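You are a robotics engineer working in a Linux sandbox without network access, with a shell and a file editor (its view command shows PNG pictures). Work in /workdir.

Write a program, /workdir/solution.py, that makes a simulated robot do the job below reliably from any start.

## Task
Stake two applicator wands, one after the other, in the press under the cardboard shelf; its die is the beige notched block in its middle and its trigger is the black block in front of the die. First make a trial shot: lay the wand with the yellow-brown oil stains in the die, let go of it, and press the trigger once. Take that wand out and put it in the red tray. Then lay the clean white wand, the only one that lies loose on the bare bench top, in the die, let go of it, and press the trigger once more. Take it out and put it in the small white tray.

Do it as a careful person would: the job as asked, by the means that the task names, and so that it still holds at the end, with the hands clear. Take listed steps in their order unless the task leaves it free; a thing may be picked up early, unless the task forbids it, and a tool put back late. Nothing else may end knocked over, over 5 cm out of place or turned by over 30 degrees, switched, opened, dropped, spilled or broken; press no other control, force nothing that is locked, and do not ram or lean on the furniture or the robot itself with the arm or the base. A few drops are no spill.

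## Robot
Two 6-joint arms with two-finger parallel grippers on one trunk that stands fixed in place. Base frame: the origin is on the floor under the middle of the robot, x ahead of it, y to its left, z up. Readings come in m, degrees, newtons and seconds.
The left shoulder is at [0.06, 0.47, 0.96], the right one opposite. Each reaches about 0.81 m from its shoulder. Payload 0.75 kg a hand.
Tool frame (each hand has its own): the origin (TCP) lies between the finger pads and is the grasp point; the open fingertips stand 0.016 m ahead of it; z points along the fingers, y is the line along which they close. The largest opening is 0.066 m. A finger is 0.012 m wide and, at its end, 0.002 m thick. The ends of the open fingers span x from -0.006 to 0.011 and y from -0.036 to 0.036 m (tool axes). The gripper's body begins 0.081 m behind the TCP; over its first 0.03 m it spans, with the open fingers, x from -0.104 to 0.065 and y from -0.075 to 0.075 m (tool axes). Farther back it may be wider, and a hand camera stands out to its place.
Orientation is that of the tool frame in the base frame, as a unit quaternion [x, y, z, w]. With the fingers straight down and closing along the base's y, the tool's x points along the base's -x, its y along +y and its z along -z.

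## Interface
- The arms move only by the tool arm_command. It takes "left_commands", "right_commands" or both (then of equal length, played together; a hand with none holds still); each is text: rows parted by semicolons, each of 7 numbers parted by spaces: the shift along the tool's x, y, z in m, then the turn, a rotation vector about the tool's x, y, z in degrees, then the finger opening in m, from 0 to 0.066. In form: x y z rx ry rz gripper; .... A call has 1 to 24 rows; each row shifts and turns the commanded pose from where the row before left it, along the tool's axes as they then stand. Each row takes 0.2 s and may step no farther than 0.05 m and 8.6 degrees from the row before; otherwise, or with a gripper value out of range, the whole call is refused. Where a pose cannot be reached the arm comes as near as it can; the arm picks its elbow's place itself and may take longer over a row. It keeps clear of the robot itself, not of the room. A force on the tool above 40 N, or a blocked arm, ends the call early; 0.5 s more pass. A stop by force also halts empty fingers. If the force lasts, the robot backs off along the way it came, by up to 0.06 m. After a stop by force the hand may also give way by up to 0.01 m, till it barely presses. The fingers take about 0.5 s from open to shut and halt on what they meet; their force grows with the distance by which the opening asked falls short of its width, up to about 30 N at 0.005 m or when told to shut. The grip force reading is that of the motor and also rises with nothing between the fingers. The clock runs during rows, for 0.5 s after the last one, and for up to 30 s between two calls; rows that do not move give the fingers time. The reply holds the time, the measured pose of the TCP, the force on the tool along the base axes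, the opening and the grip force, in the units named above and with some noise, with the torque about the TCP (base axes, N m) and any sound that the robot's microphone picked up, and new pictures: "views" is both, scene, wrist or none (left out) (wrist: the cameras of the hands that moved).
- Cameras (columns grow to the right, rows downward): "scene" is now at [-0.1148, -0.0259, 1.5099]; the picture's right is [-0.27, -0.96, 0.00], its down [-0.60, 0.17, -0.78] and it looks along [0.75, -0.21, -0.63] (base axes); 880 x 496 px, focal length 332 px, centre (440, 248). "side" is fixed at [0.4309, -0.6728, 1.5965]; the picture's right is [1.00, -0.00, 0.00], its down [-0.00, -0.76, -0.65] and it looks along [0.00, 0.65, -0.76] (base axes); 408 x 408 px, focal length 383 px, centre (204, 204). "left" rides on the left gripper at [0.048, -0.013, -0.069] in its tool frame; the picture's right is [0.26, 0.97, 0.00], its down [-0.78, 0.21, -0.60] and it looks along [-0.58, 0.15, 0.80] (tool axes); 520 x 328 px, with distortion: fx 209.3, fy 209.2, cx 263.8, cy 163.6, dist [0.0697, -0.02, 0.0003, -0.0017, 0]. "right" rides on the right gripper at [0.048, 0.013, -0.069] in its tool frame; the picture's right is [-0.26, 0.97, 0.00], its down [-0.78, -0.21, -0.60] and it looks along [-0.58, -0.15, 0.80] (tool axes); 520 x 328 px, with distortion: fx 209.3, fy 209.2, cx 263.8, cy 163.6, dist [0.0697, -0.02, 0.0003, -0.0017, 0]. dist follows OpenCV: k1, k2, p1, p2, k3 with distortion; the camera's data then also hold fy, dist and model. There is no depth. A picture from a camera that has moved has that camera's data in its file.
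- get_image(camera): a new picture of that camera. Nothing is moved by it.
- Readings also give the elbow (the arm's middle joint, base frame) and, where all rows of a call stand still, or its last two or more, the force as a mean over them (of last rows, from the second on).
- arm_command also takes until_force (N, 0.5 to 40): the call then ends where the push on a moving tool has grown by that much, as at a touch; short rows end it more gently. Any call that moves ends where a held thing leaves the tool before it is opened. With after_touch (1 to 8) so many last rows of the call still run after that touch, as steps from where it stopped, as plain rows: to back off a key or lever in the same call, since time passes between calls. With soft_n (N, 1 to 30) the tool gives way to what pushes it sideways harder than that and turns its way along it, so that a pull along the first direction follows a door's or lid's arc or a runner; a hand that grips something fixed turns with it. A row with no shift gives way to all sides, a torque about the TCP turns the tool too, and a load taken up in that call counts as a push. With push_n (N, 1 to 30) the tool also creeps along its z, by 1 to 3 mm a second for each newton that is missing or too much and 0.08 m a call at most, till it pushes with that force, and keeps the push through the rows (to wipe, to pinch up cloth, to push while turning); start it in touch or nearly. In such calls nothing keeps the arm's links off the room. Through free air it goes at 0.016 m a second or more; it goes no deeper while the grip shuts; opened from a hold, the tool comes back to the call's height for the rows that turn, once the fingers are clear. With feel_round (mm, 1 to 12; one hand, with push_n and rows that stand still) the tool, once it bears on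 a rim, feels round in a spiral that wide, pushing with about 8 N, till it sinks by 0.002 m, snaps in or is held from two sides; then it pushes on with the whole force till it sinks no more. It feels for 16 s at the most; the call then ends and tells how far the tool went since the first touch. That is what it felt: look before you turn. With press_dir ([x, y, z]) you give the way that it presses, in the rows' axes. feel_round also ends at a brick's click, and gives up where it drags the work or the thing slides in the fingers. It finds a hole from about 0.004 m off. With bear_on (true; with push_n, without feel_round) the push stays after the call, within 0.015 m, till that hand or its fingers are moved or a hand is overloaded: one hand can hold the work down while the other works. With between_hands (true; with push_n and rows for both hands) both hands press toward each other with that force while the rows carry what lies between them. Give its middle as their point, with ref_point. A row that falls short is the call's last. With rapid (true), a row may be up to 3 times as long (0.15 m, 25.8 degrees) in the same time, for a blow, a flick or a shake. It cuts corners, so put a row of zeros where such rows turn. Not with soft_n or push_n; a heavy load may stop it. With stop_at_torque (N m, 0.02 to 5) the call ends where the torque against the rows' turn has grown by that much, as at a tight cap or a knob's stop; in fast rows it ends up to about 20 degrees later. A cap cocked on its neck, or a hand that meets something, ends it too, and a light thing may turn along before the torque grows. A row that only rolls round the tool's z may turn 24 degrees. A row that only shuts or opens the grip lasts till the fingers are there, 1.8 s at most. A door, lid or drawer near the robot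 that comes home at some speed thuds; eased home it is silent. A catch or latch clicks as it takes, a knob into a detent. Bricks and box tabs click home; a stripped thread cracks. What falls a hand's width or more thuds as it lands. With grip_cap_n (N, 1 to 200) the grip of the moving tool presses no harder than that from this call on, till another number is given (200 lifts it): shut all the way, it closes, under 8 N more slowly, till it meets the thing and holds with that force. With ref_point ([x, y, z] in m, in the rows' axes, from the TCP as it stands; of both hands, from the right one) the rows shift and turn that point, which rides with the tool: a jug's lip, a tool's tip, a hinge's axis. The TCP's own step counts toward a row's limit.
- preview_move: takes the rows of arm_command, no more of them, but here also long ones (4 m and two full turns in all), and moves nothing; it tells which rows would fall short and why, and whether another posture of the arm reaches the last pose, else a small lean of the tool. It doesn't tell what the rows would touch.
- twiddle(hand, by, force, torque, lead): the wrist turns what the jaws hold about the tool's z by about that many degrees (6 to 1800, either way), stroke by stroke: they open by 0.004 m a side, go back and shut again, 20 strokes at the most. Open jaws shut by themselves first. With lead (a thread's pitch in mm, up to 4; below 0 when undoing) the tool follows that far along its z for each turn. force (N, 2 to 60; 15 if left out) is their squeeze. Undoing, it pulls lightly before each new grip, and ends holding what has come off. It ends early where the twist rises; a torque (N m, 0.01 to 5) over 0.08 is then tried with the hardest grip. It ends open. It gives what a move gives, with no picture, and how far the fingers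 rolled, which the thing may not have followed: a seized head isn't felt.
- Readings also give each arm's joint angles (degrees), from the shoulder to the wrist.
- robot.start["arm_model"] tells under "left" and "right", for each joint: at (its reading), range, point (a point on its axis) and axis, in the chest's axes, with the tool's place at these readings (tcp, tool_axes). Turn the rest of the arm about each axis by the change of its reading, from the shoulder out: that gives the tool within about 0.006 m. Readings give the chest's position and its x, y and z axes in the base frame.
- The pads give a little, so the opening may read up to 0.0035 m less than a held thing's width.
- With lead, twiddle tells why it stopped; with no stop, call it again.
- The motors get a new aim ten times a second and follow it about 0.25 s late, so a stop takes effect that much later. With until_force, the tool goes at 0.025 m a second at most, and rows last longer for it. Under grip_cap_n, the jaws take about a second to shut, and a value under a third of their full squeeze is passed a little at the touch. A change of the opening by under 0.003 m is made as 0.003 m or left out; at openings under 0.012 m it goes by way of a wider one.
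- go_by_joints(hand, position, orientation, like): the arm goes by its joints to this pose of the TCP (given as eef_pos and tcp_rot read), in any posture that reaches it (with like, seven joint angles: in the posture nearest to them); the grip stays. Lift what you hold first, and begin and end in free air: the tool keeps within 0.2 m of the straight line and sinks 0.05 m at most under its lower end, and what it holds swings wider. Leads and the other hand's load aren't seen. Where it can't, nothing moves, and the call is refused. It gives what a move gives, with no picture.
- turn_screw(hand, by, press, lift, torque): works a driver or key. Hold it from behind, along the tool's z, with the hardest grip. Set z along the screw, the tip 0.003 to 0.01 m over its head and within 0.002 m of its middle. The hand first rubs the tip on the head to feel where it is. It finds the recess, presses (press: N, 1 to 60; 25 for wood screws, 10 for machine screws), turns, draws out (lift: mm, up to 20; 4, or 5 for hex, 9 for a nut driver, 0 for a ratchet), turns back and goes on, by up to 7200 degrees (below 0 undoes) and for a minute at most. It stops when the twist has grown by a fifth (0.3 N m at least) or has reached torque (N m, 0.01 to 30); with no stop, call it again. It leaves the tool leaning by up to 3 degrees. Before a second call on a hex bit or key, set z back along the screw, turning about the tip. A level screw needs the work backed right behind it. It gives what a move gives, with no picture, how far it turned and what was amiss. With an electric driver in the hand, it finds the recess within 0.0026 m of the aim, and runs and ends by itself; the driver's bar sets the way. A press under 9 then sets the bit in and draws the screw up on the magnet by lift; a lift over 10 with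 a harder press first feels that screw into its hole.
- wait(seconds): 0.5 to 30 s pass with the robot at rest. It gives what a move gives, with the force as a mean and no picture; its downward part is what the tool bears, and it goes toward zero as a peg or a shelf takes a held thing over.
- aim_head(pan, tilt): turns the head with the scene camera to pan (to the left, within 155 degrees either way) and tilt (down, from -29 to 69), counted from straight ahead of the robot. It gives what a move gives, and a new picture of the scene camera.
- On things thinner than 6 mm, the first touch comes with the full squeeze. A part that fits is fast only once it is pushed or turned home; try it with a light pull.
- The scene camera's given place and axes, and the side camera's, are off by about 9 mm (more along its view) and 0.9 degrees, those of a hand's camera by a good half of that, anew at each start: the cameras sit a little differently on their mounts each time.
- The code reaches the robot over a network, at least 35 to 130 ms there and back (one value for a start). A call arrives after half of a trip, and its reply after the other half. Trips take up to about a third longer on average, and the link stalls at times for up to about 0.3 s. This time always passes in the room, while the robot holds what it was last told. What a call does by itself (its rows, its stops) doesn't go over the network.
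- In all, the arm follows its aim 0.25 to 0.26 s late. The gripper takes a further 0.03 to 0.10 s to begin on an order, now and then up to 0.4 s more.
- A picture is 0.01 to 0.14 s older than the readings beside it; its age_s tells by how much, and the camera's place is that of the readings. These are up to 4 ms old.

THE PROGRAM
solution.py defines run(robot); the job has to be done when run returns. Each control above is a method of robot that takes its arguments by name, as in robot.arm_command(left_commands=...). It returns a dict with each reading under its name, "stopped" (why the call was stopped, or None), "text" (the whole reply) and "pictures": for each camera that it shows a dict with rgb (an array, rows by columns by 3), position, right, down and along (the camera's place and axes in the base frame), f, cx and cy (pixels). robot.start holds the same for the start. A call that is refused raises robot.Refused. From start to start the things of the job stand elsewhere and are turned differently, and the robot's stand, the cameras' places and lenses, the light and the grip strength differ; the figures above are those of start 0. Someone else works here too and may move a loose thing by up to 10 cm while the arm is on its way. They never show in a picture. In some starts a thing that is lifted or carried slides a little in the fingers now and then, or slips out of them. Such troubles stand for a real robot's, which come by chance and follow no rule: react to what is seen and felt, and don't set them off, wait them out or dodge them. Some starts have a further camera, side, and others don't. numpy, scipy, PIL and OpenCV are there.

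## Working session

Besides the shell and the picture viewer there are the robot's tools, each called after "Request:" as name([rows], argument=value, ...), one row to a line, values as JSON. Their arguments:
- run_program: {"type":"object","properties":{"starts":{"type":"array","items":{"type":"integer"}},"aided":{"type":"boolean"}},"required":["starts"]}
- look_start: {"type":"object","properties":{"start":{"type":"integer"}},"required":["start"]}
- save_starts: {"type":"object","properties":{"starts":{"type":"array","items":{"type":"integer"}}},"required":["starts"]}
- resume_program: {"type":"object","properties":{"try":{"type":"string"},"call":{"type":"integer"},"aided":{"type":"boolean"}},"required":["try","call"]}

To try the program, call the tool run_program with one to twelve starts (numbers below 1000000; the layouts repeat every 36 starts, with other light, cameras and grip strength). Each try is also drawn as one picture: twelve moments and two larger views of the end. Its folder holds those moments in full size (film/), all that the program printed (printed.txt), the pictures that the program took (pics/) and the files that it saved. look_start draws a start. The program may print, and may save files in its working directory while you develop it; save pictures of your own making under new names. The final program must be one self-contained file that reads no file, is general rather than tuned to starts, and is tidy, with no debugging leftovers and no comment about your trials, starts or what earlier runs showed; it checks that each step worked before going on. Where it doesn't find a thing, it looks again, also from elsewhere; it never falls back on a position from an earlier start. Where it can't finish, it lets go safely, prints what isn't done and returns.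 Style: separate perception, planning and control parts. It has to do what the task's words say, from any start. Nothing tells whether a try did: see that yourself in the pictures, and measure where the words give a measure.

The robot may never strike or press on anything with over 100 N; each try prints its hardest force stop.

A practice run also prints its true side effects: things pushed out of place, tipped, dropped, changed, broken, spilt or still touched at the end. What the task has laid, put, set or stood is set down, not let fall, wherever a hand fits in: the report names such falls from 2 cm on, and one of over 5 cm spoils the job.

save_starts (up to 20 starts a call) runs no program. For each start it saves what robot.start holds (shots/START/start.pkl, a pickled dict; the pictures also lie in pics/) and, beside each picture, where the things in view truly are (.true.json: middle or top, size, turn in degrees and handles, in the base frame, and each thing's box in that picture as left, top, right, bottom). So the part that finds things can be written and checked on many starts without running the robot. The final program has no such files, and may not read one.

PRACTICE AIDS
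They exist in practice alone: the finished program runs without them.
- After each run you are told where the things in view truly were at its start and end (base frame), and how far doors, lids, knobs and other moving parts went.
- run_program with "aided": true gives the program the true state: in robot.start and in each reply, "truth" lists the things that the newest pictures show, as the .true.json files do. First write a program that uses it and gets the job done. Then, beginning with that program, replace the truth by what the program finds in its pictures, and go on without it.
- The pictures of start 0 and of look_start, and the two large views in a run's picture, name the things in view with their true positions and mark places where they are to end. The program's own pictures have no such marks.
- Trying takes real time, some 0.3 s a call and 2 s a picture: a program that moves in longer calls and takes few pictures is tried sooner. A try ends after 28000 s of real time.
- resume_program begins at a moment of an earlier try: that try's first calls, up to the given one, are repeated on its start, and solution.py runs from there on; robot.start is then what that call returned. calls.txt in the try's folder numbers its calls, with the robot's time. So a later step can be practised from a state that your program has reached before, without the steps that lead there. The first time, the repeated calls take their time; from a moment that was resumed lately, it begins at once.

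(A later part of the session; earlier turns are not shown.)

```bash
cd /workdir; ls; wc -l src/*; cat mk.sh; cat src/1_geometry*
```

```text
ba0.py
ba1.py
ba2.py
body.py
ck.py
core0.py
crop.py
dev.py
devwrap.py
dv.py
exp1.py
exp2.py
exp3.py
exp4.py
fing.py
fr.py
jl.py
kin.py
lib0.py
lib1.py
mk.sh
mkres.py
mont.py
pics
pv.py
runs
shots
solution.py
src
start0
t1.py
t10.py
t11.py
t12.py
t13.py
t14.py
t15.py
t16.py
t17.py
t18.py
t19.py
t2.py
t20.py
t21.py
t22.py
t23.py
t24.py
t25.py
t26.py
t3.py
t4.py
t5.py
t6.py
t7.py
t8.py
t9.py
tmp
tools_dump.py
tri.py
  154 src/1_geometry.py
  509 src/2_perception.py
  272 src/3_planning.py
   84 src/4_control.py
  422 src/5_task.py
 1441 total
#!/bin/bash
cd /workdir; cat src/[1-5]_*.py > solution.py; [ "$1" = final ] || cat devwrap.py >> solution.py; [ -n "$2" ] && cat $2 >> solution.py; python3 -c "import solution" && python3 -m pyflakes solution.py 2>/dev/null; wc -l solution.py
"""Stake two applicator wands in the press and sort them into their trays.

The parts, in order: geometry, perception, planning, control, the job.

Lengths are in metres and angles in radians unless said otherwise; poses are 4 x 4 matrices.
The station frame is fixed to the press: its origin lies on the bench top under the middle of
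a laid wand's body, x runs along the die's notch towards the shelf, y to the left and z up.
A wand's frame sits in the middle of its cap, with x towards the tip.
"""
import contextlib
import functools
import itertools
from collections import namedtuple

import cv2
import numpy as np
from numpy.linalg import inv, norm
from scipy.spatial.transform import Rotation

# ======================================================================================
# Geometry
# ======================================================================================
MM = 0.001
DEG = np.pi / 180
SHOULDER = {"left": np.array([0.06, 0.47, 0.96]), "right": np.array([0.06, -0.47, 0.96])}
UPPER_ARM, FOREARM, HAND = 0.3059, 0.3, 0.1997
WIDE_OPEN = 0.066


def frame(rotation=np.eye(3), position=(0, 0, 0)):
    pose = np.eye(4)
    pose[:3, :3], pose[:3, 3] = rotation, position
    return pose


def shift(x=0.0, y=0.0, z=0.0):
    return frame(position=(x, y, z))


def rot_x(angle):
    c, s = np.cos(angle), np.sin(angle)
    return np.array([[1, 0, 0], [0, c, -s], [0, s, c]])


def rot_y(angle):
    c, s = np.cos(angle), np.sin(angle)
    return np.array([[c, 0, s], [0, 1, 0], [-s, 0, c]])


def rot_z(angle):
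    c, s = np.cos(angle), np.sin(angle)
    return np.array([[c, -s, 0], [s, c, 0], [0, 0, 1]])


def nudge(step):
    """The pose of a shift (three numbers) and a rotation vector (three more)."""
    return frame(cv2.Rodrigues(np.array(step[3:], float))[0], step[:3])


def step_of(pose):
    return np.r_[pose[:3, 3], Rotation.from_matrix(pose[:3, :3]).as_rotvec()]


def transform(pose, points):
    return np.asarray(points) @ pose[:3, :3].T + pose[:3, 3]


def heading(pose):
    return np.arctan2(pose[1, 0], pose[0, 0])


def dip_of(pose):
    return -np.arcsin(pose[2, 0])


def level(pose):
    return frame(rot_z(heading(pose)), pose[:3, 3])


def attitude(yaw, pitch=0.0, roll=0.0):
    """Fingers down with the camera towards yaw, then pointing forward by pitch, left by roll."""
    return rot_z(yaw) @ rot_x(roll) @ rot_y(-pitch) @ np.diag([1.0, -1.0, -1.0])


def forward(side, joints):
    """The tool's pose in the base frame for azimuth, shoulder, elbow, roll, bend and spin."""
    upper = rot_z(joints[0]) @ rot_y(joints[1])
    fore = upper @ rot_y(joints[2])
    tool = fore @ rot_z(joints[3]) @ rot_y(joints[4]) @ rot_z(joints[5])
    return frame(tool, SHOULDER[side] + UPPER_ARM * upper[:, 2] + FOREARM * fore[:, 2]
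                 + HAND * tool[:, 2])


def inverse(side, pose):
    """The joint angles for a pose in the base frame; the elbow is straight if it is too far."""
    wrist = pose[:3, 3] - HAND * pose[:3, 2] - SHOULDER[side]
    reach = norm(wrist)
    cosine = (reach ** 2 - UPPER_ARM ** 2 - FOREARM ** 2) / (2 * UPPER_ARM * FOREARM)
    elbow = np.arccos(np.clip(cosine, -1, 1))
    azimuth = np.arctan2(wrist[1], wrist[0])
    shoulder = np.arccos(wrist[2] / reach) - np.arctan2(
        FOREARM * np.sin(elbow), UPPER_ARM + FOREARM * np.cos(elbow))
    hand = (rot_z(azimuth) @ rot_y(shoulder + elbow)).T @ pose[:3, :3]
    return np.array([azimuth, shoulder, elbow, np.arctan2(hand[1, 2], hand[0, 2]),
                     np.arccos(np.clip(hand[2, 2], -1, 1)), np.arctan2(hand[2, 1], -hand[2, 0])])


def read_pose(reply, side):
    return frame(Rotation.from_quat(reply[side + "_tcp_rot"]).as_matrix(), reply[side + "_eef_pos"])


# The shapes of the things. Boxes are given as x from, x to, y from, y to, z from, z to.
DIE = MM * np.array([
    [16.8, 34.9, 4.0, 24.5, 10.4, 51.0],
    [16.8, 34.9, -12.7, -4.0, 10.4, 51.0],
    [16.8, 34.9, -29.0, -17.2, 10.4, 51.0],
    [16.8, 34.9, -54.5, -34.6, 10.4, 51.0],
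    [16.8, 34.9, -54.5, 24.5, 10.4, 44.1]])
TRIGGER = MM * np.array([-23.1, 1.5, -35.9, 12.0, 10.4, 37.0])
BACK_STOP = MM * np.array([51.3, 57.1, -37.6, 5.7, 11.2, 66.0])
BRACKETS = MM * np.array([[4.5, 51.5, 62.4, 85.7, 12.1, 78.3], [4.5, 51.5, -115.9, -91.8, 12.1, 78.3]])
BASE_PLATE = MM * np.array([-37, 130, -172, 143, 0, 10.7])
WORKPLACE = np.vstack([DIE, TRIGGER, BACK_STOP, BRACKETS, BASE_PLATE, MM * np.array([
    [-65, 900, -1200, 1200, -60, 0],                                  # bench top
    [-27, 60, 62, 211, 0, 26], [-27, 60, -237, -92, 0, 26],           # feet and bolts
    [4, 72, 87, 211, 0, 70], [4, 72, -237, -115, 0, 70],              # cylinders
    [35, 75, 90, 141, 0, 125], [35, 75, -169, -120, 0, 125],          # air fittings
    [-20, 52, 203, 213, 0, 65], [-20, 52, -239, -229, 0, 65],         # guards
    [-20, 4, 120, 211, 0, 43], [-20, 4, -237, -150, 0, 43],
    [69, 432, -273, 343, 120, 150], [105, 432, -265, 315, 146, 260],  # loose shelf and its load
    [72, 432, -237, 204, 0, 125], [72, 432, 204, 296, 0, 65],         # under the shelf
    [225, 300, -355, -265, 0, 70],                                    # air valve
    [-18, 18, 402, 438, 0, 27], [60, 210, 450, 550, 0, 42],           # odds and ends
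    [-40, 150, 520, 710, 0, 220]])])                                  # fan

CAP_RADIUS, CAP_HALF = 9 * MM, 10.5 * MM
STEM_PROFILE = MM * np.array([[10.5, 2.5], [43.5, 2.35], [51.5, 2.25], [59.5, 1.85], [64.8, 1.1]])  # x, radius
WAND_TIP = 65.5 * MM
WAND_LEAN = 6.3 * DEG  # a loose wand lies either level or leaning this much on its tip
TRAY_FLOOR = 3 * MM

FINGER_END = 15.7 * MM                  # tool z of the fingers' ends
FINGER_SPAN = (-1.2 * MM, 8.5 * MM)     # tool x of the ends' lower and upper corner
FINGER_FLARE = (-0.36, 0.2)             # how those two edges run out in x, per length
FINGER_GAPE, FINGER_SWELL = 0.1, 0.44   # how the inner and the outer face run out in y
FINGER_THICKNESS = 2 * MM


def floor_under(points):
    """The height of the bench or of what stands on it under each point; -1 beyond the bench."""
    boxes = WORKPLACE[WORKPLACE[:, 4] < 0.1]
    places = points[..., None, :2]
    over = ((places > boxes[:, 0:4:2]) & (places < boxes[:, 1:4:2])).all(-1)
    return np.where(over, boxes[:, 5], -1).max(-1)
```

```bash
cd /workdir; cat src/3_planning*
```

```text
# ======================================================================================
# Planning: grips, stances and routes that the arm reaches with room to spare
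# ======================================================================================
HAND_BODY = MM * np.array([[-30, 30, -75, 75, -110, -81], [30, 70, -35, 35, -110, -60],
                           [-115, -30, -25, 25, -140, -92], [-35, 35, -35, 35, -230, -110]])
JOINT_RANGE = DEG * np.array([[-170, -85, 17, -170, 12, -171], [170, 78, 150, 170, 122, 171]])
EASY_ELBOW = 36 * DEG  # a straighter arm moves jerkily and misreads forces

# In the die the stem lies in the notch, the tip at the back stop and the cap on the trigger.
LAID = shift(BACK_STOP[0] - WAND_TIP, 0, TRIGGER[5] + CAP_RADIUS)
BUTTON = np.array([-11 * MM, -24 * MM, TRIGGER[5]])  # where the trigger is free beside the cap
GRIP_DEPTH = 4.5 * MM                                # of the fingertips below the cap's axis
GRIP_GAP = 26 * MM                                   # the fingers' opening round a cap
SET_GAP = 2.5 * MM                                   # under a wand when it is let go
HOVER = 45 * MM
UP = np.array([0.0, 0.0, 1.0])


def skin(box, spacing=15 * MM):
    """Points on the faces of a box."""
    ranges = box.reshape(3, 2)
    points = np.array(list(itertools.product(*(np.linspace(a, b, 2 + int((b - a) / spacing))
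                                               for a, b in ranges))))
    return points[(points[..., None] == ranges).any((1, 2))]


HAND_SKIN = np.vstack([skin(box) for box in HAND_BODY])
WAND_SKIN = np.vstack(WAND.hulls())


@functools.lru_cache(maxsize=None)
def hand_points(opening):
    """Points on the hand, each with a margin that grows with its distance from the fingertips."""
    backs = MM * np.array([0, 3, 6, 10, 15, 20, 27, 35, 45, 55, 65, 80])
    fingers = np.vstack(FingerShape(opening).hulls(backs))
    fingers[:, 0] = fingers[:, 0].clip(-30 * MM, 30 * MM)
    points = np.vstack([fingers, HAND_SKIN])
    return points, 0.08 * norm(points[:, [0, 2]] - (0, FINGER_END), axis=1)


def distances(points, pose, boxes):
    """How far each point is from the nearest box (below zero inside one)."""
    local = transform(inv(pose), points)
    boxes = boxes[((boxes[:, 0::2] < local.max(0) + 0.03) & (boxes[:, 1::2] > local.min(0) - 0.03)).all(1)]
    outside = np.maximum(boxes[:, 0::2] - local[:, None], local[:, None] - boxes[:, 1::2])
    return (norm(outside.clip(0), axis=2) + outside.max(2).clip(max=0)).min(1, initial=0.03)


def tray_boxes(tray):
    (x, y), (u, v) = tray.half, tray.half - 5 * MM
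    return np.array([[u, x, -y, y, 0, tray.level], [-x, -u, -y, y, 0, tray.level],
                     [-x, x, v, y, 0, tray.level], [-x, x, -y, -v, 0, tray.level],
                     [-x, x, -y, y, 0, TRAY_FLOOR]])


def spare_in(tray, place, wand):
    """How far a wand is within a tray's rim."""
    return (tray.half - np.abs(transform(inv(place) @ wand, WAND_SKIN)[:, :2])).min()


def in_die(wand, behind=12 * MM):
    """Whether a wand lies in the notch, at most that far behind the back stop."""
    return (LAID[0, 3] - wand[0, 3] < behind and abs(transform(wand, (40 * MM, 0, 0))[1]) < 2.5 * MM
            and abs(heading(wand)) < 7 * DEG and abs(dip_of(wand)) < 3 * DEG)


def hold_of(pitch, reverse=False, depth=GRIP_DEPTH):
    """A wand's pose in the tool when its cap is taken with the fingers leaning by pitch."""
    turn = attitude(0, pitch)
    spot = np.array([6 * MM * np.sin(pitch), 0, np.ptp(FINGER_SPAN) / 2 * abs(np.sin(pitch)) - depth])
    return inv(frame(rot_z(np.pi * reverse)) @ frame(turn, spot - turn @ (np.mean(FINGER_SPAN), 0, FINGER_END)))


def resting(spot, dip, height):
    """A wand's pose at a spot with its tip dipped and its lowest point at this height."""
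    wand = level(spot) @ frame(rot_y(dip))
    return shift(z=height - transform(wand, WAND_SKIN)[:, 2].min()) @ wand


def lying(wand, dip):
    """The pose of a wand at this spot and dip when its cap rests on what is under it."""
    wand = level(wand) @ frame(rot_y(dip))
    return shift(z=floor_under(wand[:3, 3]) - transform(wand, WAND.hulls()[0])[:, 2].min()) @ wand


def way_out(tool):
    """The shift, for each unit of height, that draws open fingers straight off a cap."""
    way = UP - tool[:3, 1] * tool[2, 1]
    return way / way[2]


def backed(tool, height, way=UP):
    return shift(*way * height) @ tool


def within_range(joints, grace=0.0):
    return bool(((joints > JOINT_RANGE[0] - grace) & (joints < JOINT_RANGE[1] + grace)).all())


class Planner:
    """Plans for one arm. All poses are in the station frame."""

    def __init__(self, estimator):
        self.estimator = estimator
        self.outward = 1 if estimator.side == "left" else -1
        self.obstacles = {"workplace": (np.eye(4), WORKPLACE)}

    def reaches(self, tool):
        return within_range(self.estimator.joints(tool))

    def room(self, points, margins=0.0):
        return min((distances(points, *obstacle) - margins).min() for obstacle in self.obstacles.values())

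    def hand_room(self, tool, opening=GRIP_GAP):
        points, margins = hand_points(round(opening, 3))
        return self.room(transform(tool, points), margins)

    def room_to_work(self, tool):
        """The least room as the hand comes down to this pose and rises again; -1 out of reach."""
        risen = backed(tool, HOVER, way_out(tool))
        poses = [tool, backed(tool, HOVER / 2), backed(tool, HOVER), risen]
        joints = np.array([self.estimator.joints(pose) for pose in poses])
        if not within_range(joints) or np.ptp(joints, axis=0).max() > 60 * DEG:
            return -1.0
        return min(self.hand_room(risen, WIDE_OPEN), *map(self.hand_room, poses[:3]))

    def easiest(self, tools):
        """The first of these poses that leaves the elbow well bent, else the best of them."""
        options = []
        for tool in tools:
            options.append((self.estimator.joints(tool)[2], tool))
            if options[-1][0] > EASY_ELBOW:
                break
        return max(options, key=lambda option: option[0], default=(0, None))[1]

    def stance(self, wand, hold, least_room=0.0, most_roll=30):
        """The tool's pose with little roll round a wand at which it can come down and rise again."""
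        tools = (wand @ frame(rot_x(roll * DEG)) @ inv(hold)
                 for roll in sorted(range(-most_roll, most_roll + 1, 2), key=abs))
        return self.easiest(tool for tool in tools if self.room_to_work(tool) > least_room)

    def die_pitches(self):
        """The leans of the fingers with which this arm reaches the die best."""
        costs = {}
        for pitch in DEG * np.array([35, 30, 40, 25, 20]):
            tool = self.stance(LAID, hold_of(pitch), -8 * MM)
            if tool is not None:
                costs[pitch] = max(abs(tool[2, 1]), 0.1) + max(EASY_ELBOW - self.estimator.joints(tool)[2], 0)
        return [pitch for pitch, cost in costs.items() if cost < min(costs.values()) + 0.07]

    def laying_stance(self, hold):
        """The tool's pose for letting a wand go in the die, with the fingers clear of the trigger."""
        tool = self.stance(resting(LAID, 2 * DEG, TRIGGER[5] + SET_GAP), hold, -6 * MM)
        return None if tool is None else backed(tool, max(1.5 * MM - self.hand_room(tool), 0))

    def taking_hold(self, wand):
        """The deepest hold on a wand in the die that keeps the fingers clear of the trigger."""
        for depth in GRIP_DEPTH - MM * np.arange(4):
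            hold = hold_of(self.die_pitches()[0], depth=depth)
            tool = self.stance(wand, hold, -6 * MM)
            if tool is not None and self.hand_room(tool) > 2.5 * MM:
                break
        return hold

    def trigger_stance(self):
        """The tool's pose with its shut fingers touching the trigger beside the cap."""
        corner = shift(-FINGER_SPAN[0], 0, -FINGER_END)
        return self.easiest(frame(attitude(0, 30 * DEG, -self.outward * roll * DEG), BUTTON) @ corner
                            for roll in range(4, 31, 2))

    def holds_for(self, wand, pitches, reverses=(False,)):
        """Those of the holds with which a loose wand can be taken."""
        holds = [hold_of(pitch, reverse) for pitch in pitches for reverse in reverses]
        return [hold for hold in holds if self.stance(wand, hold, most_roll=12) is not None]

    def all_holds(self, wand):
        return self.holds_for(wand, DEG * np.array([10, 20, 0, -10, 30, 40, -20]), (False, True))

    def set_down(self, wand, holds):
        """One of the holds and a pose for letting a wand go where it can be taken anew for the die."""
        die_hold = hold_of(self.die_pitches()[0])
        for spot in self.bench_spots(wand):
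            if self.stance(spot, die_hold, 3 * MM, 0) is not None:
                for dip, hold in itertools.product((0, -10, -20), holds):
                    pose = resting(spot, dip * DEG, SET_GAP)
                    if self.stance(pose, hold, 3 * MM, 8) is not None:
                        return hold, pose
        return None

    def bench_spots(self, wand):
        """Poses for a wand on the free bench beside the press, the handiest first."""
        spots = [frame(rot_z(turn * DEG), (x, self.outward * y, CAP_RADIUS)) for turn in range(-75, 76, 15)
                 for x in (-0.025, -0.015, -0.005, 0.01, 0.025) for y in np.arange(0.27, 0.45, 0.015)]
        spots = [spot for spot in spots if self.room(transform(shift(z=0.018) @ spot, WAND_SKIN)) > 17 * MM]

        def cost(spot):
            after_rolling = spot[0, 3] - 0.04 * abs(spot[1, 0])
            return norm(spot[:2, 3] - wand[:2, 3]) + 0.03 * abs(heading(spot)) + 4 * max(-0.025 - after_rolling, 0)

        return sorted(spots, key=cost)

    def tray_stance(self, tray, place, hold):
        """The tool's pose for laying a held wand down in a tray: level, central and with room."""
        options = []
        for dip, turn, ahead, aside in itertools.product(
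                (0, 8, 16, 22), range(0, 360, 10), (-42, -35, -28, -15, 0), (0, -8, 8, -16, 16)):
            spot = place @ frame(rot_z(turn * DEG)) @ shift(ahead * MM, aside * MM)
            wand = resting(spot, dip * DEG, TRAY_FLOOR + SET_GAP)
            spare = spare_in(tray, place, wand)
            if spare > 8 * MM:
                cost = 0.4 * dip + max(20 - spare / MM, 0) + 3 * abs(heading(wand))
                options += [(cost + 0.2 * abs(roll), wand, roll) for roll in range(-24, 25, 6)]
        best = (np.inf, None)
        for cost, wand, roll in sorted(options, key=lambda option: option[0]):
            if cost > best[0]:
                break
            tool = wand @ frame(rot_x(roll * DEG)) @ inv(hold)
            room = self.room_to_work(tool)
            if room > -MM:
                unwinding = self.outward * self.estimator.joints(tool)[5] < 0
                best = min(best, (cost + 3 * max(5 - room / MM, 0) + 8 * unwinding, tool), key=lambda option: option[0])
        return best[1]

    def side_stands(self, wand, tool):
        """Two poses that are rolled from this one to either side round a wand."""
        def rolled(angles):
            return [wand @ frame(rot_x(angle * DEG)) @ inv(wand) @ tool for angle in angles]

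        spin, least = self.estimator.joints(tool)[5], min(self.hand_room(tool, WIDE_OPEN), 6 * MM)
        return [next((stand for stand in rolled(sign * np.array([16, 12, 8, 4]))
                      if self.reaches(stand) and abs(self.estimator.joints(stand)[5] - spin) < np.pi
                      and self.hand_room(stand, WIDE_OPEN) >= least), tool) for sign in (1, -1)]

    def segment(self, start, goal, stride=0.025):
        """Poses on a straight line if the joints allow it, else on the arc that they make together."""
        first, last = self.estimator.joints(start), self.estimator.joints(goal)
        count = int(max(norm(goal[:3, 3] - start[:3, 3]) / stride, np.abs(last - first).max() / (8 * DEG))) + 1
        arc = [self.estimator.tool(joints) for joints in np.linspace(first, last, count + 1)[1:]]
        line = [frame(pose[:3, :3], point)
                for pose, point in zip(arc, np.linspace(start[:3, 3], goal[:3, 3], count + 1)[1:])]
        joints = np.array([first] + [self.estimator.joints(pose) for pose in line])
        smooth = np.abs(np.diff(joints, axis=0)).max() < 25 * DEG and within_range(joints[1:-1], 3 * DEG)
        return line if smooth else arc

    def route(self, start, goal, opening, hold=None):
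        """A way through free air: straight if that has room, else over raised and drawn back poses."""
        def room(tool):
            wand_room = 1.0 if hold is None else self.room(transform(tool @ hold, WAND_SKIN))
            return min(self.hand_room(tool, opening), wand_room)

        def shortfall(tool):
            near_ends = [gap + 0.2 * norm(tool[:3, 3] - end[:3, 3]) - 4 * MM for gap, end in ends]
            return min(14 * MM, *near_ends) - room(tool)

        def raised(tool, height, limit=1.0):
            return frame(tool[:3, :3], (min(tool[0, 3], limit), tool[1, 3], max(tool[2, 3], height)))

        ends = [(room(start), start), (room(goal), goal)]
        best = (6 * MM, None)
        heights, limits = (0.0, 0.095, 0.11, 0.14, 0.18, 0.24), (1.0, -0.02, -0.035, -0.05)
        for height, limit in [*itertools.product(heights, limits), *itertools.product(heights, (-0.09,))]:
            corners = [start, raised(start, height), raised(start, height, limit),
                       raised(goal, height, limit), raised(goal, height), goal]
            path = [pose for leg in zip(corners, corners[1:]) if not np.allclose(*leg)
                    for pose in self.segment(*leg)] or [goal]
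            if within_range(np.array([self.estimator.joints(pose) for pose in path]), 4 * DEG):
                best = min(best, (max(map(shortfall, path)), path), key=lambda option: option[0])
                if best[0] <= 0:
                    break
        return best[1]
```

```bash
cd /workdir; cat src/2_perception*
```

```text
# ======================================================================================
# Perception: outlines of known shapes are fitted to the edges in the hand cameras' pictures
# ======================================================================================
def along(start, end, spacing):
    """Points on a straight edge, without its ends, each with the edge's direction."""
    start, run = np.array(start), np.subtract(end, start)
    count = max(2, int(norm(run) / spacing))
    share = (np.arange(count) + 1) / (count + 1)
    return np.c_[start + np.outer(share, run), np.tile(run / norm(run), (count, 1))]


class BlockShape:
    """A body made of boxes."""
    contrast = 10.0

    def __init__(self, boxes):
        self.low, self.high = boxes[:, 0::2], boxes[:, 1::2]
        self.level = np.median(self.high[:, 2])
        edges = []
        for box, axis in itertools.product(boxes.reshape(-1, 3, 2), range(3)):
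            across = [a for a in range(3) if a != axis]
            sides = list(itertools.product((0, 1), repeat=2))
            probes = np.zeros((4, 3))
            probes[:, across] = (np.array(sides) - 0.5) * 0.2 * MM
            for side in sides:
                ends = box.T.copy()
                ends[:, across] = box[across, side]
                edge = along(*ends, np.ptp(box, axis=1).min() / 15 + MM)
                near = edge[:, None, None, :3] + probes[:, None]
                filled = ((near > self.low) & (near < self.high)).all(3).any(2).sum(1)
                edges.append(edge[filled % 2 == 1])
        self.all_edges = np.vstack(edges)

    def edges(self, eye):
        points = self.all_edges[:, None, :3]
        cuts = np.array([self.low + 2e-5 - points, self.high - 2e-5 - points]) / (eye - points)
        enter, leave = cuts.min(0).max(2), cuts.max(0).min(2)
        return self.all_edges[~((enter < leave) & (leave > 0)).any(1)]


class WandShape:
    """A cup-like cap with a thin stem and a pointed tip. The outline has the wand on its left."""
    contrast = 4.5
    level = 0.0

    def edges(self, eye):
        facing, distance = np.arctan2(eye[2], eye[1]), np.hypot(eye[1], eye[2])

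        def surface(x, radius, turn):
            return x, radius * np.cos(facing + turn), radius * np.sin(facing + turn)

        def outline(profile):
            lines = []
            for sign, piece in itertools.product((1, -1), zip(profile, profile[1:])):
                ends = [surface(x, r, sign * np.arccos(min(r / distance, 1))) for x, r in piece]
                lines.append(along(*ends[::sign], 1.5 * MM))
            return np.vstack(lines)

        edges = [outline([(-CAP_HALF + MM, CAP_RADIUS), (CAP_HALF, CAP_RADIUS)])]
        for x in (-CAP_HALF, CAP_HALF):
            whole = eye[0] / x > 1
            turns = np.arange(-175, 180, 10) * DEG if whole else np.arange(-65, 70, 10) * DEG
            rim = np.array([surface(x, CAP_RADIUS, t) + surface(0, -np.sign(x), t + np.pi / 2) for t in turns])
            edges.append(rim[np.abs(turns) < 155 * DEG] if x > 0 else rim)
        stem = outline(STEM_PROFILE)
        edges.append(stem[stem[:, 0] > CAP_HALF + max(CAP_HALF - eye[0], 0) * CAP_RADIUS / distance])
        edges.append(np.tile(surface(WAND_TIP, 0, 0) + surface(0, 1, np.pi / 2), (3, 1)))
        return np.vstack(edges)

    @staticmethod
    def hulls():
        """Clouds of points round the cap and round the stem."""
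        ring = np.array([(0, np.cos(t), np.sin(t)) for t in np.arange(0, 360, 30) * DEG])
        cap = [ring * CAP_RADIUS + (x, 0, 0) for x in (-CAP_HALF, 0, CAP_HALF)]
        stem = [ring[::3] * np.interp(x, *STEM_PROFILE.T) + (x, 0, 0)
                for x in np.linspace(CAP_HALF, WAND_TIP, 12)]
        return [np.vstack(cap), np.vstack(stem)]


class TrayShape:
    """An open tray, known by its rim."""
    contrast = 5.0

    def __init__(self, name, length, width, height, insets):
        self.name, self.half, self.level = name, np.array([length, width]) / 2, height
        sides = []
        for inset in insets:
            corners = [np.r_[(self.half - inset) * corner, height] for corner in ((1, 1), (-1, 1), (-1, -1), (1, -1))]
            sides += [along(corners[k - 1], corners[k], 4 * MM)[2:-2] for k in range(4)]
        self.rim = np.vstack(sides)

    def edges(self, eye):
        return self.rim


class FingerShape:
    """The two fingers at some opening, in the tool frame."""
    contrast = 8.0
    level = FINGER_END

    def __init__(self, opening):
        self.opening = opening

    def corner(self, upper, outer, back):
        """A corner of the cross section of the finger on the +y side, that far from its end."""
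        y = FINGER_THICKNESS + FINGER_SWELL * back if outer else FINGER_GAPE * back
        return np.array([FINGER_SPAN[upper] + FINGER_FLARE[upper] * back, self.opening / 2 + y,
                         FINGER_END - back])

    def edges(self, eye):
        one = np.vstack([along(self.corner(1, 1, 0), self.corner(1, 1, 28 * MM), MM),
                         along(self.corner(1, 0, 0), self.corner(0, 0, 0), MM / 2),
                         along(self.corner(0, 0, 0), self.corner(0, 0, 35 * MM), MM)])
        return np.vstack([one, one * (1, -1, 1, 1, -1, 1)])

    def hulls(self, backs=(0, 20 * MM, 40 * MM, 60 * MM)):
        one = np.array([self.corner(*k) for k in itertools.product((0, 1), (0, 1), backs)])
        return [one, one * (1, -1, 1)]


BRIGHT_AND_YELLOW = np.array([[0.4, 2.4], [0.4, 1.2], [0.4, -3.6]])
PRESS = BlockShape(np.vstack([DIE, TRIGGER, BACK_STOP, BRACKETS]))
WAND = WandShape()
RED_TRAY = TrayShape("red tray", 0.150, 0.110, 0.035, [0.3 * MM])
WHITE_TRAY = TrayShape("white tray", 0.125, 0.080, 0.020, [0.3 * MM, 3 * MM])


def in_sight(shape, eye):
    """A shape's edge points as an eye sees them, thinned out where they look crowded."""
    edges = shape.edges(eye)
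    rays = edges[:, :3] - eye
    spread = norm(np.cross(rays, edges[:, 3:]), axis=1) / norm(rays, axis=1)
    return edges[np.diff(np.floor(np.cumsum(np.minimum(spread * 1.2, 1))), prepend=0) > 0]


def flatten(shape, rotation, eye, cell):
    """Some edge points of a turned shape, with the cells and normals (as complex numbers)
    at which the eye sees them against the shape's level plane."""
    edges = in_sight(shape, eye @ rotation)
    edges = edges[::1 + len(edges) // 130]
    flat = []
    for points in (edges[:, :3], edges[:, :3] + 1e-4 * edges[:, 3:]):
        rays = points @ rotation.T - eye
        flat.append((eye + rays * ((shape.level - eye[2]) / rays[:, 2:]))[:, :2] / cell)
    normals = np.exp(1j * np.angle((flat[1] - flat[0]) @ (1j, -1)))
    return edges, flat[0].clip(-250, 250).round().astype(int), np.complex64(normals)


def edge_match(edges, slopes):
    """How well the picture's slopes (by edge point, place and colour) lie across an outline."""
    return (slopes.real ** 2 - slopes.imag ** 2).mean(0).sum(1)


def wand_match(edges, slopes):
    """How well both a cap and a stem stand out on all sides, as brighter, yellower or darker."""
    slopes = np.concatenate([slopes, -slopes[..., :1]], 2)
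    inward = slopes.real - np.abs(slopes.imag)

    def stands_out(*parts):
        means = np.array([inward[part].sum(0) / max(part.sum(), 1) for part in parts])
        return (0.8 * means.min(0) + 0.2 * means.mean(0)).max(1).clip(0)

    x, lengthwise, side = edges[:, 0], np.abs(edges[:, 3]) > 0.5, edges[:, 3] > 0
    cap, stem = lengthwise & (x < CAP_HALF), lengthwise & (x > CAP_HALF) & (x < 50 * MM)
    rear = ~lengthwise & (x < 0) & (edges[:, 2] > 0)
    return np.sqrt(stands_out(cap & side, cap & ~side, rear) * stands_out(stem & side, stem & ~side))


def spread(extent, step):
    """Values from -extent to extent, about a step apart."""
    count = round(extent / step)
    return np.linspace(-extent, extent, 2 * count + 1) if count else np.zeros(1)


def gradients(image, blur):
    smooth = cv2.GaussianBlur(image.astype(np.float32), (0, 0), blur)
    return cv2.Sobel(smooth, -1, 1, 0) / 8, cv2.Sobel(smooth, -1, 0, 1) / 8


def sample(image, pixels):
    pixels = pixels.astype(np.float32)
    return cv2.remap(image, pixels[..., 0], pixels[..., 1], cv2.INTER_CUBIC,
                     borderMode=cv2.BORDER_REPLICATE)


class View:
    """A hand camera's picture with the readings that go with it. Poses here are the camera's."""

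    def __init__(self, reply, side):
        data = reply["pictures"][side]
        self.rgb = np.asarray(data["rgb"])
        self.focal = np.array([data["f"], data.get("fy", data["f"])])
        self.centre = np.array([data["cx"], data["cy"]])
        self.lens = data.get("dist", np.zeros(5))
        self.joints = inverse(side, read_pose(reply, side))
        self.fingers = FingerShape(reply[side + "_opening"])
        self.slopes = gradients(self.rgb @ BRIGHT_AND_YELLOW, 1.0)
        self.uncover()

    def project(self, points):
        x, y = np.moveaxis(points[..., :2] / np.maximum(points[..., 2:], MM), -1, 0).clip(-4, 4)
        k1, k2, p1, p2 = self.lens[:4]
        r2 = np.minimum(x * x + y * y, 3)
        gain = 1 + r2 * (k1 + r2 * k2)
        return np.stack([x * gain + 2 * p1 * x * y + p2 * (r2 + 2 * x * x),
                         y * gain + 2 * p2 * x * y + p1 * (r2 + 2 * y * y)], -1) * self.focal + self.centre

    def uncover(self):
        self.hidden = np.zeros(self.rgb.shape[:2], np.uint8)

    def cover(self, shape, pose):
        """Leave out what this shape hides."""
        for hull in shape.hulls():
            outline = cv2.convexHull(self.project(transform(pose, hull)).round().astype(np.int32))
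            cv2.fillConvexPoly(self.hidden, outline, 1)
            cv2.polylines(self.hidden, [outline], True, 1, 5)

    def shows(self, points, unhidden=True):
        pixels = self.project(points).round().astype(int)
        inside = ((pixels > 2) & (pixels < np.subtract(self.rgb.shape[1::-1], 3))).all(-1)
        return inside & ~(unhidden & self.hidden[pixels[..., 1] * inside, pixels[..., 0] * inside].astype(bool))

    def colours(self, points):
        return sample(self.rgb, self.project(points)[None])[0].astype(float)

    def outline(self, shape, pose):
        """A shape's edge points that are in sight, their pixels, and the normals there."""
        edges = in_sight(shape, inv(pose)[:3, 3])
        edges = edges[self.shows(transform(pose, edges[:, :3]))]
        pixels = self.project(transform(pose, edges[:, :3]))
        runs = self.project(transform(pose, edges[:, :3] + 1e-4 * edges[:, 3:])) - pixels
        return edges[:, :3], pixels, runs[:, ::-1] * (-1, 1) / (norm(runs, axis=1)[:, None] + 1e-12)

    def share(self, shape, pose):
        """How much of a shape's outline is in the picture and not hidden."""
        return self.shows(transform(pose, in_sight(shape, inv(pose)[:3, 3])[:, :3])).mean()

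    def snap(self, pixels, normals, radius, contrast):
        """The picture's nearest clear edge along each normal, and how clear it is (0 to 1)."""
        if not len(pixels):
            return pixels, np.zeros(0)
        steps = np.arange(-radius - 0.25, radius + 0.3, 0.25)
        lines = pixels[:, None] + normals[:, None] * steps[:, None]
        du, dv = (sample(slope, lines) for slope in self.slopes)
        nu, nv = normals.T[:, :, None, None]
        across, askew = norm(du * nu + dv * nv, axis=2), norm(du * nv - dv * nu, axis=2)
        peak = (across[:, 1:-1] >= across[:, 2:]) & (across[:, 1:-1] > across[:, :-2])
        strength = np.pad(np.where(peak, (across - askew)[:, 1:-1], 0), ((0, 0), (1, 1)))
        best = np.argmax(np.minimum(strength, 2 * contrast) * np.exp(-(steps / radius) ** 2), 1)
        rows = np.arange(len(pixels))
        return lines[rows, best], np.clip((strength[rows, best] - 1) / (contrast - 1), 0, 1)

    def search(self, shape, pose, span, turns=(0.0,), lifts=(0.0,), count=1, match=edge_match,
               allowed=None):
        """The scores and poses of the best matches among shifts in the shape's plane, turns, lifts."""
        tiles = np.ceil(np.divide(span, 0.25 * norm(pose[:3, 3]))).astype(int)
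        half = np.divide(span, tiles)
        found = []
        for i, j, lift in itertools.product(*(range(1 - n, n, 2) for n in tiles), lifts):
            found += self._search_tile(shape, pose, np.r_[half * (i, j), lift], half, turns, match, allowed)
        chosen = []
        for score, place in sorted(found, key=lambda item: -item[0]):
            if len(chosen) < count and all(norm(place[:2, 3] - other[:2, 3]) > 10 * MM
                                           or place[:3, 0] @ other[:3, 0] < 0.8 for _, other in chosen):
                chosen.append((score, place))
        return [(score, pose @ place) for score, place in chosen]

    def _search_tile(self, shape, pose, middle, half, turns, match, allowed):
        """Slide the outline over a part of the picture that is redrawn as from above."""
        eye = inv(pose)[:3, 3] - middle
        if transform(pose, middle)[2] < 0.4 * norm(eye):
            return []
        cell = norm(eye) / self.focal[0]
        outlines = [flatten(shape, rot_z(turn), eye, cell) for turn in turns]
        rim = max(np.abs(cells).max() for _, cells, _ in outlines) + 1
        xs, ys = (np.arange(-n, n + 1) * cell for n in (half / cell + rim + 1).astype(int))
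        plane = np.stack(np.broadcast_arrays(xs, ys[:, None], shape.level), -1) + middle
        places = plane[rim:-rim:2, rim:-rim:2] - (0, 0, shape.level)
        usable = self.shows(transform(pose, places), False) & (allowed is None or allowed(places))
        if not usable.any():
            return []
        points = transform(pose, plane)
        dx, dy = gradients(sample(self.rgb, self.project(points)) @ BRIGHT_AND_YELLOW, 1.3)
        gain = self.shows(points)[..., None] / np.sqrt(dx * dx + dy * dy + 10)
        field = np.complex64((dx + 1j * dy) * gain)
        rows, columns = 2 * np.array(np.nonzero(usable)) + rim
        found = []
        for turn, (edge_points, cells, normals) in zip(turns, outlines):
            slopes = field[rows + cells[:, 1:], columns + cells[:, :1]] * normals.conj()[:, None, None]
            scores = match(edge_points, slopes)
            found.append((scores.max(), frame(rot_z(turn), places[usable][scores.argmax()])))
        return found


Fit = namedtuple("Fit", "quality state covariance anchors")
OFFSETS, SWAY, MOUNT, STATION, LYING, HELD = (slice(k, k + 6) for k in range(0, 36, 6))
SWAY_SPREAD = 0.25 * DEG


def best_of(fits):
    return max(fits, key=lambda fit: fit.quality, default=Fit(0.0, None, None, None))


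class Estimator:
    """A Kalman filter for one arm and what its camera sees.

    Its state holds the errors of the joint readings (a lasting part, and a sway that changes
    with the posture) and small corrections to four anchor poses: the camera's mount on the
    tool, the station in the base frame, a thing that lies in the station, and a held wand.
    """

    def __init__(self, side, start):
        self.side = side
        self.state, self.covariance = np.zeros(36), np.eye(36)
        self.covariance[OFFSETS, OFFSETS] = np.diag(np.array([1.2, 1.2, 1.2, 2.5, 2.5, 3.5]) * DEG) ** 2
        self.covariance[SWAY, SWAY] = np.eye(6) * SWAY_SPREAD ** 2
        self.anchors = {block.start: np.eye(4) for block in (MOUNT, STATION, LYING, HELD)}
        self.last_joints = inverse(side, read_pose(start, side))
        data = start["pictures"][side]
        axes = Rotation.from_matrix(np.array([data["right"], data["down"], data["along"]]).T)
        self.set(MOUNT, inv(read_pose(start, side)) @ frame(axes.as_matrix(), data["position"]),
                 (5, 5, 5, 0.4, 0.4, 0.4))

    def set(self, block, pose, spread):
        """Begin anew for one pose; the spread is in millimetres and degrees, in its own axes."""
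        self.anchors = {**self.anchors, block.start: pose}
        self.state, self.covariance = self.state.copy(), self.covariance.copy()
        self.state[block] = self.covariance[block] = self.covariance[:, block] = 0
        self.covariance[block, block] = np.diag(np.multiply(spread, [MM] * 3 + [DEG] * 3)) ** 2

    def pose(self, block, state=None):
        return self.anchors[block.start] @ nudge((self.state if state is None else state)[block])

    def tool(self, joints, state=None):
        """Where the tool truly is in the station at these joint readings."""
        state = self.state if state is None else state
        return inv(self.pose(STATION, state)) @ forward(self.side, joints + state[OFFSETS] + state[SWAY])

    def joints(self, tool):
        """The joint readings that put the tool at this pose in the station."""
        return inverse(self.side, self.pose(STATION) @ tool) - self.state[OFFSETS] - self.state[SWAY]

    def seen(self, view, block, state=None):
        """The pose in the camera of the fingers (MOUNT), the press (STATION) or a thing."""
        camera = self.pose(MOUNT, state)
        if block in (STATION, LYING):
            camera = self.tool(view.joints, state) @ camera
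        return inv(camera) @ self.pose(block, state) if block in (LYING, HELD) else inv(camera)

    def advance(self, view):
        """Let the sway fade with the way that the arm has come since the last picture."""
        keep = np.exp(-0.005 - norm(view.joints - self.last_joints) / (40 * DEG))
        fade = np.ones(36)
        fade[SWAY] = keep
        self.state, self.covariance = self.state * fade, self.covariance * np.outer(fade, fade)
        self.covariance[SWAY, SWAY] += np.eye(6) * (1 - keep ** 2) * SWAY_SPREAD ** 2
        self.last_joints = view.joints

    def fit(self, view, shape, block, guess=None):
        """Fit a shape's outline, from a guess of its pose in the camera. Nothing is kept yet."""
        state, prior = self.state.copy(), inv(self.covariance)
        free = np.eye(36)[block.start if block in (MOUNT, HELD) else 0:block.stop]
        for radius in ([] if guess is None else [0, 0]) + [5, 3, 2, 1.5, 1.5]:
            pose = self.seen(view, block, state) if radius else guess
            points, pixels, normals = view.outline(shape, pose)
            if len(points) < 20:
                return Fit(0.0, self.state, self.covariance, self.anchors)
            clear = np.ones(len(points))
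            if radius:
                pixels, clear = view.snap(pixels, normals, radius, shape.contrast)

            def misses(trial):
                found = view.project(transform(self.seen(view, block, trial), points))
                return ((found - pixels) * normals).sum(1)

            miss = misses(state)
            slopes = np.array([misses(state + step) - miss for step in free * 1e-6]).T @ free / 1e-6
            for _ in range(3):
                weight = clear / (1 + (miss / max(0.5, radius / 4)) ** 2) if radius else clear
                information = prior + slopes.T * weight @ slopes
                step = -np.linalg.solve(information, slopes.T @ (weight * miss) + prior @ (state - self.state))
                state, miss = state + step, miss + slopes @ step
        return Fit(np.mean(clear * (np.abs(miss) < 0.8)), state, inv(information), self.anchors)

    def snapshot(self):
        return Fit(0.0, self.state, self.covariance, self.anchors)

    def keep(self, fit):
        _, self.state, self.covariance, self.anchors = fit


class Observer:
    """Finds and follows the things of the job in one hand's pictures. Poses are the station's."""

    def __init__(self, estimator):
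        self.estimator = estimator

    def match(self, view, shape, block, span, turn=0.0, lift=0.0):
        """The best fit of a shape near where it is expected."""
        estimator = self.estimator
        found = view.search(shape, estimator.seen(view, block), (span, span), spread(turn, 3 * DEG),
                            spread(lift, 4 * MM), 2, wand_match if shape is WAND else edge_match)
        return best_of(estimator.fit(view, shape, block, guess) for guess in [None] + [pose for _, pose in found])

    def accept(self, fit, least):
        if fit.quality > least:
            self.estimator.keep(fit)
        return fit.quality > least

    def take_in(self, view, holding):
        """Learn from a new picture where the fingers and a held wand are, and mask them."""
        estimator = self.estimator
        estimator.advance(view)
        if view.fingers.opening > WIDE_OPEN - 3 * MM:
            self.accept(self.match(view, view.fingers, MOUNT, 16 * MM, lift=16 * MM), 0.6)
        view.cover(view.fingers, estimator.seen(view, MOUNT))
        if holding:
            hold = estimator.pose(HELD)
            estimator.set(HELD, hold, (6, 0.5, 3, 0.1, 10, 2))
            slid = self.match(view, WAND, HELD, 12 * MM)
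            estimator.set(HELD, hold, (3, 0.3, 0.2, 0.1, 0.2, 1))
            firm = self.match(view, WAND, HELD, 6 * MM)
            if not self.accept(slid, max(firm.quality + 0.2, 0.6)):
                self.accept(firm, 0.4)
            view.cover(WAND, estimator.seen(view, HELD))

    def find_press(self, view, expected):
        """Search a wide area for the press. Tells whether the station has been found."""
        estimator = self.estimator
        estimator.set(STATION, expected, (100, 100, 5, 0.1, 0.1, 1))
        rough = view.search(PRESS, estimator.seen(view, STATION), (0.09, 0.13), spread(6 * DEG, 3 * DEG),
                            spread(0.02, 0.01), 6)
        fine = [view.search(PRESS, pose, (0.012, 0.012), spread(4 * DEG, 2 * DEG), spread(0.015, 0.005))
                for _, pose in rough]
        return self.accept(best_of(estimator.fit(view, PRESS, STATION, found[0][1]) for found in fine if found), 0.45)

    def follow_press(self, view, span, wand=None):
        """Fit the press anew, leaving out a wand that may lie in it."""
        hidden = view.hidden.copy()
        if wand is not None:
            view.cover(WAND, self.estimator.seen(view, STATION) @ wand)
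        found = self.accept(self.match(view, PRESS, STATION, span, lift=span / 2), 0.4)
        view.hidden = hidden
        return found

    def find_tray(self, view, tray, middle):
        """The pose of a tray that stands on the bench round this point, or None."""
        def on_bench(places):
            return np.all([floor_under(places + middle + (x, y, 0)) == 0
                           for x, y in itertools.product((-0.025, 0.025), repeat=2)], 0)

        camera = self.estimator.seen(view, STATION)
        for _, pose in view.search(tray, camera @ shift(*middle), (0.19, 0.19), spread(88 * DEG, 4 * DEG),
                                   count=4, allowed=on_bench):
            place = self.follow_tray(view, tray, inv(camera) @ pose) if view.share(tray, pose) > 0.6 else None
            if place is not None:
                return place
        return None

    def follow_tray(self, view, tray, place):
        self.estimator.set(LYING, place, (10, 10, 2, 0.5, 0.5, 5))
        if not self.accept(self.match(view, tray, LYING, 10 * MM, 3 * DEG), 0.68):
            return None
        place = level(self.estimator.pose(LYING))
        return shift(z=-place[2, 3]) @ place

    def find_wand(self, view, middle, stained):
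        """The pose of a stained or a clean wand that lies on the bench or the press, or None."""
        camera = self.estimator.seen(view, STATION)
        for floor in (0.0, BASE_PLATE[5], TRIGGER[5]):
            found = view.search(WAND, camera @ shift(*middle, floor + CAP_RADIUS), (0.11, 0.13),
                                np.arange(0, 360, 6) * DEG, count=4, match=wand_match,
                                allowed=lambda places: floor_under(places[..., :2] + middle) == floor)
            for score, pose in found:
                before = self.estimator.snapshot()
                wand = self.follow_wand(view, 6 * MM, 6 * DEG, inv(camera) @ pose, 0.68) if score > 0.3 else None
                if wand is not None and self.looks_like(view, stained):
                    return wand
                self.estimator.keep(before)
        return None

    def follow_wand(self, view, span, turn=0.0, near=None, least=0.5):
        """The pose of the wand that was last seen, or of one that is roughly near a pose, or None."""
        if near is not None:
            self.estimator.set(LYING, near, (10, 10, 3, 0.1, 7, 10))
        found = self.accept(self.match(view, WAND, LYING, span, turn), least)
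        return self.estimator.pose(LYING) if found else None

    def sight_wand(self, view, near):
        """A wand's rough pose and the normal of the plane through it and the camera, or None."""
        estimator, before = self.estimator, self.estimator.snapshot()
        camera = inv(estimator.seen(view, STATION))
        found = self.follow_wand(view, 25 * MM, 18 * DEG, near, 0.6)
        wand = camera @ estimator.seen(view, LYING)
        estimator.keep(before)
        return None if found is None else (found, np.cross(wand[:3, 3] - camera[:3, 3], wand[:3, 0]))

    def looks_like(self, view, stained):
        """Whether the wand last fitted may be the stained one, or the clean one, by its colour."""
        def yellowness(spots, percentile):
            colours = view.colours(transform(self.estimator.seen(view, LYING), MM * np.array(spots))) + 5
            return np.percentile(np.log(colours[:, 0] / colours[:, 2]), percentile)

        body = [(x, y, 8) for x in range(-8, 9, 2) for y in (-5, -2, 2, 5)] + [(x, 0, 2) for x in range(14, 40)]
        ground = [(x, y, -9) for x in range(15, 60, 3) for y in (-14, -9, 9, 14)]
        tint = yellowness(body, 75) - yellowness(ground, 35)
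        return tint > 0.07 if stained else tint < 0.11
```

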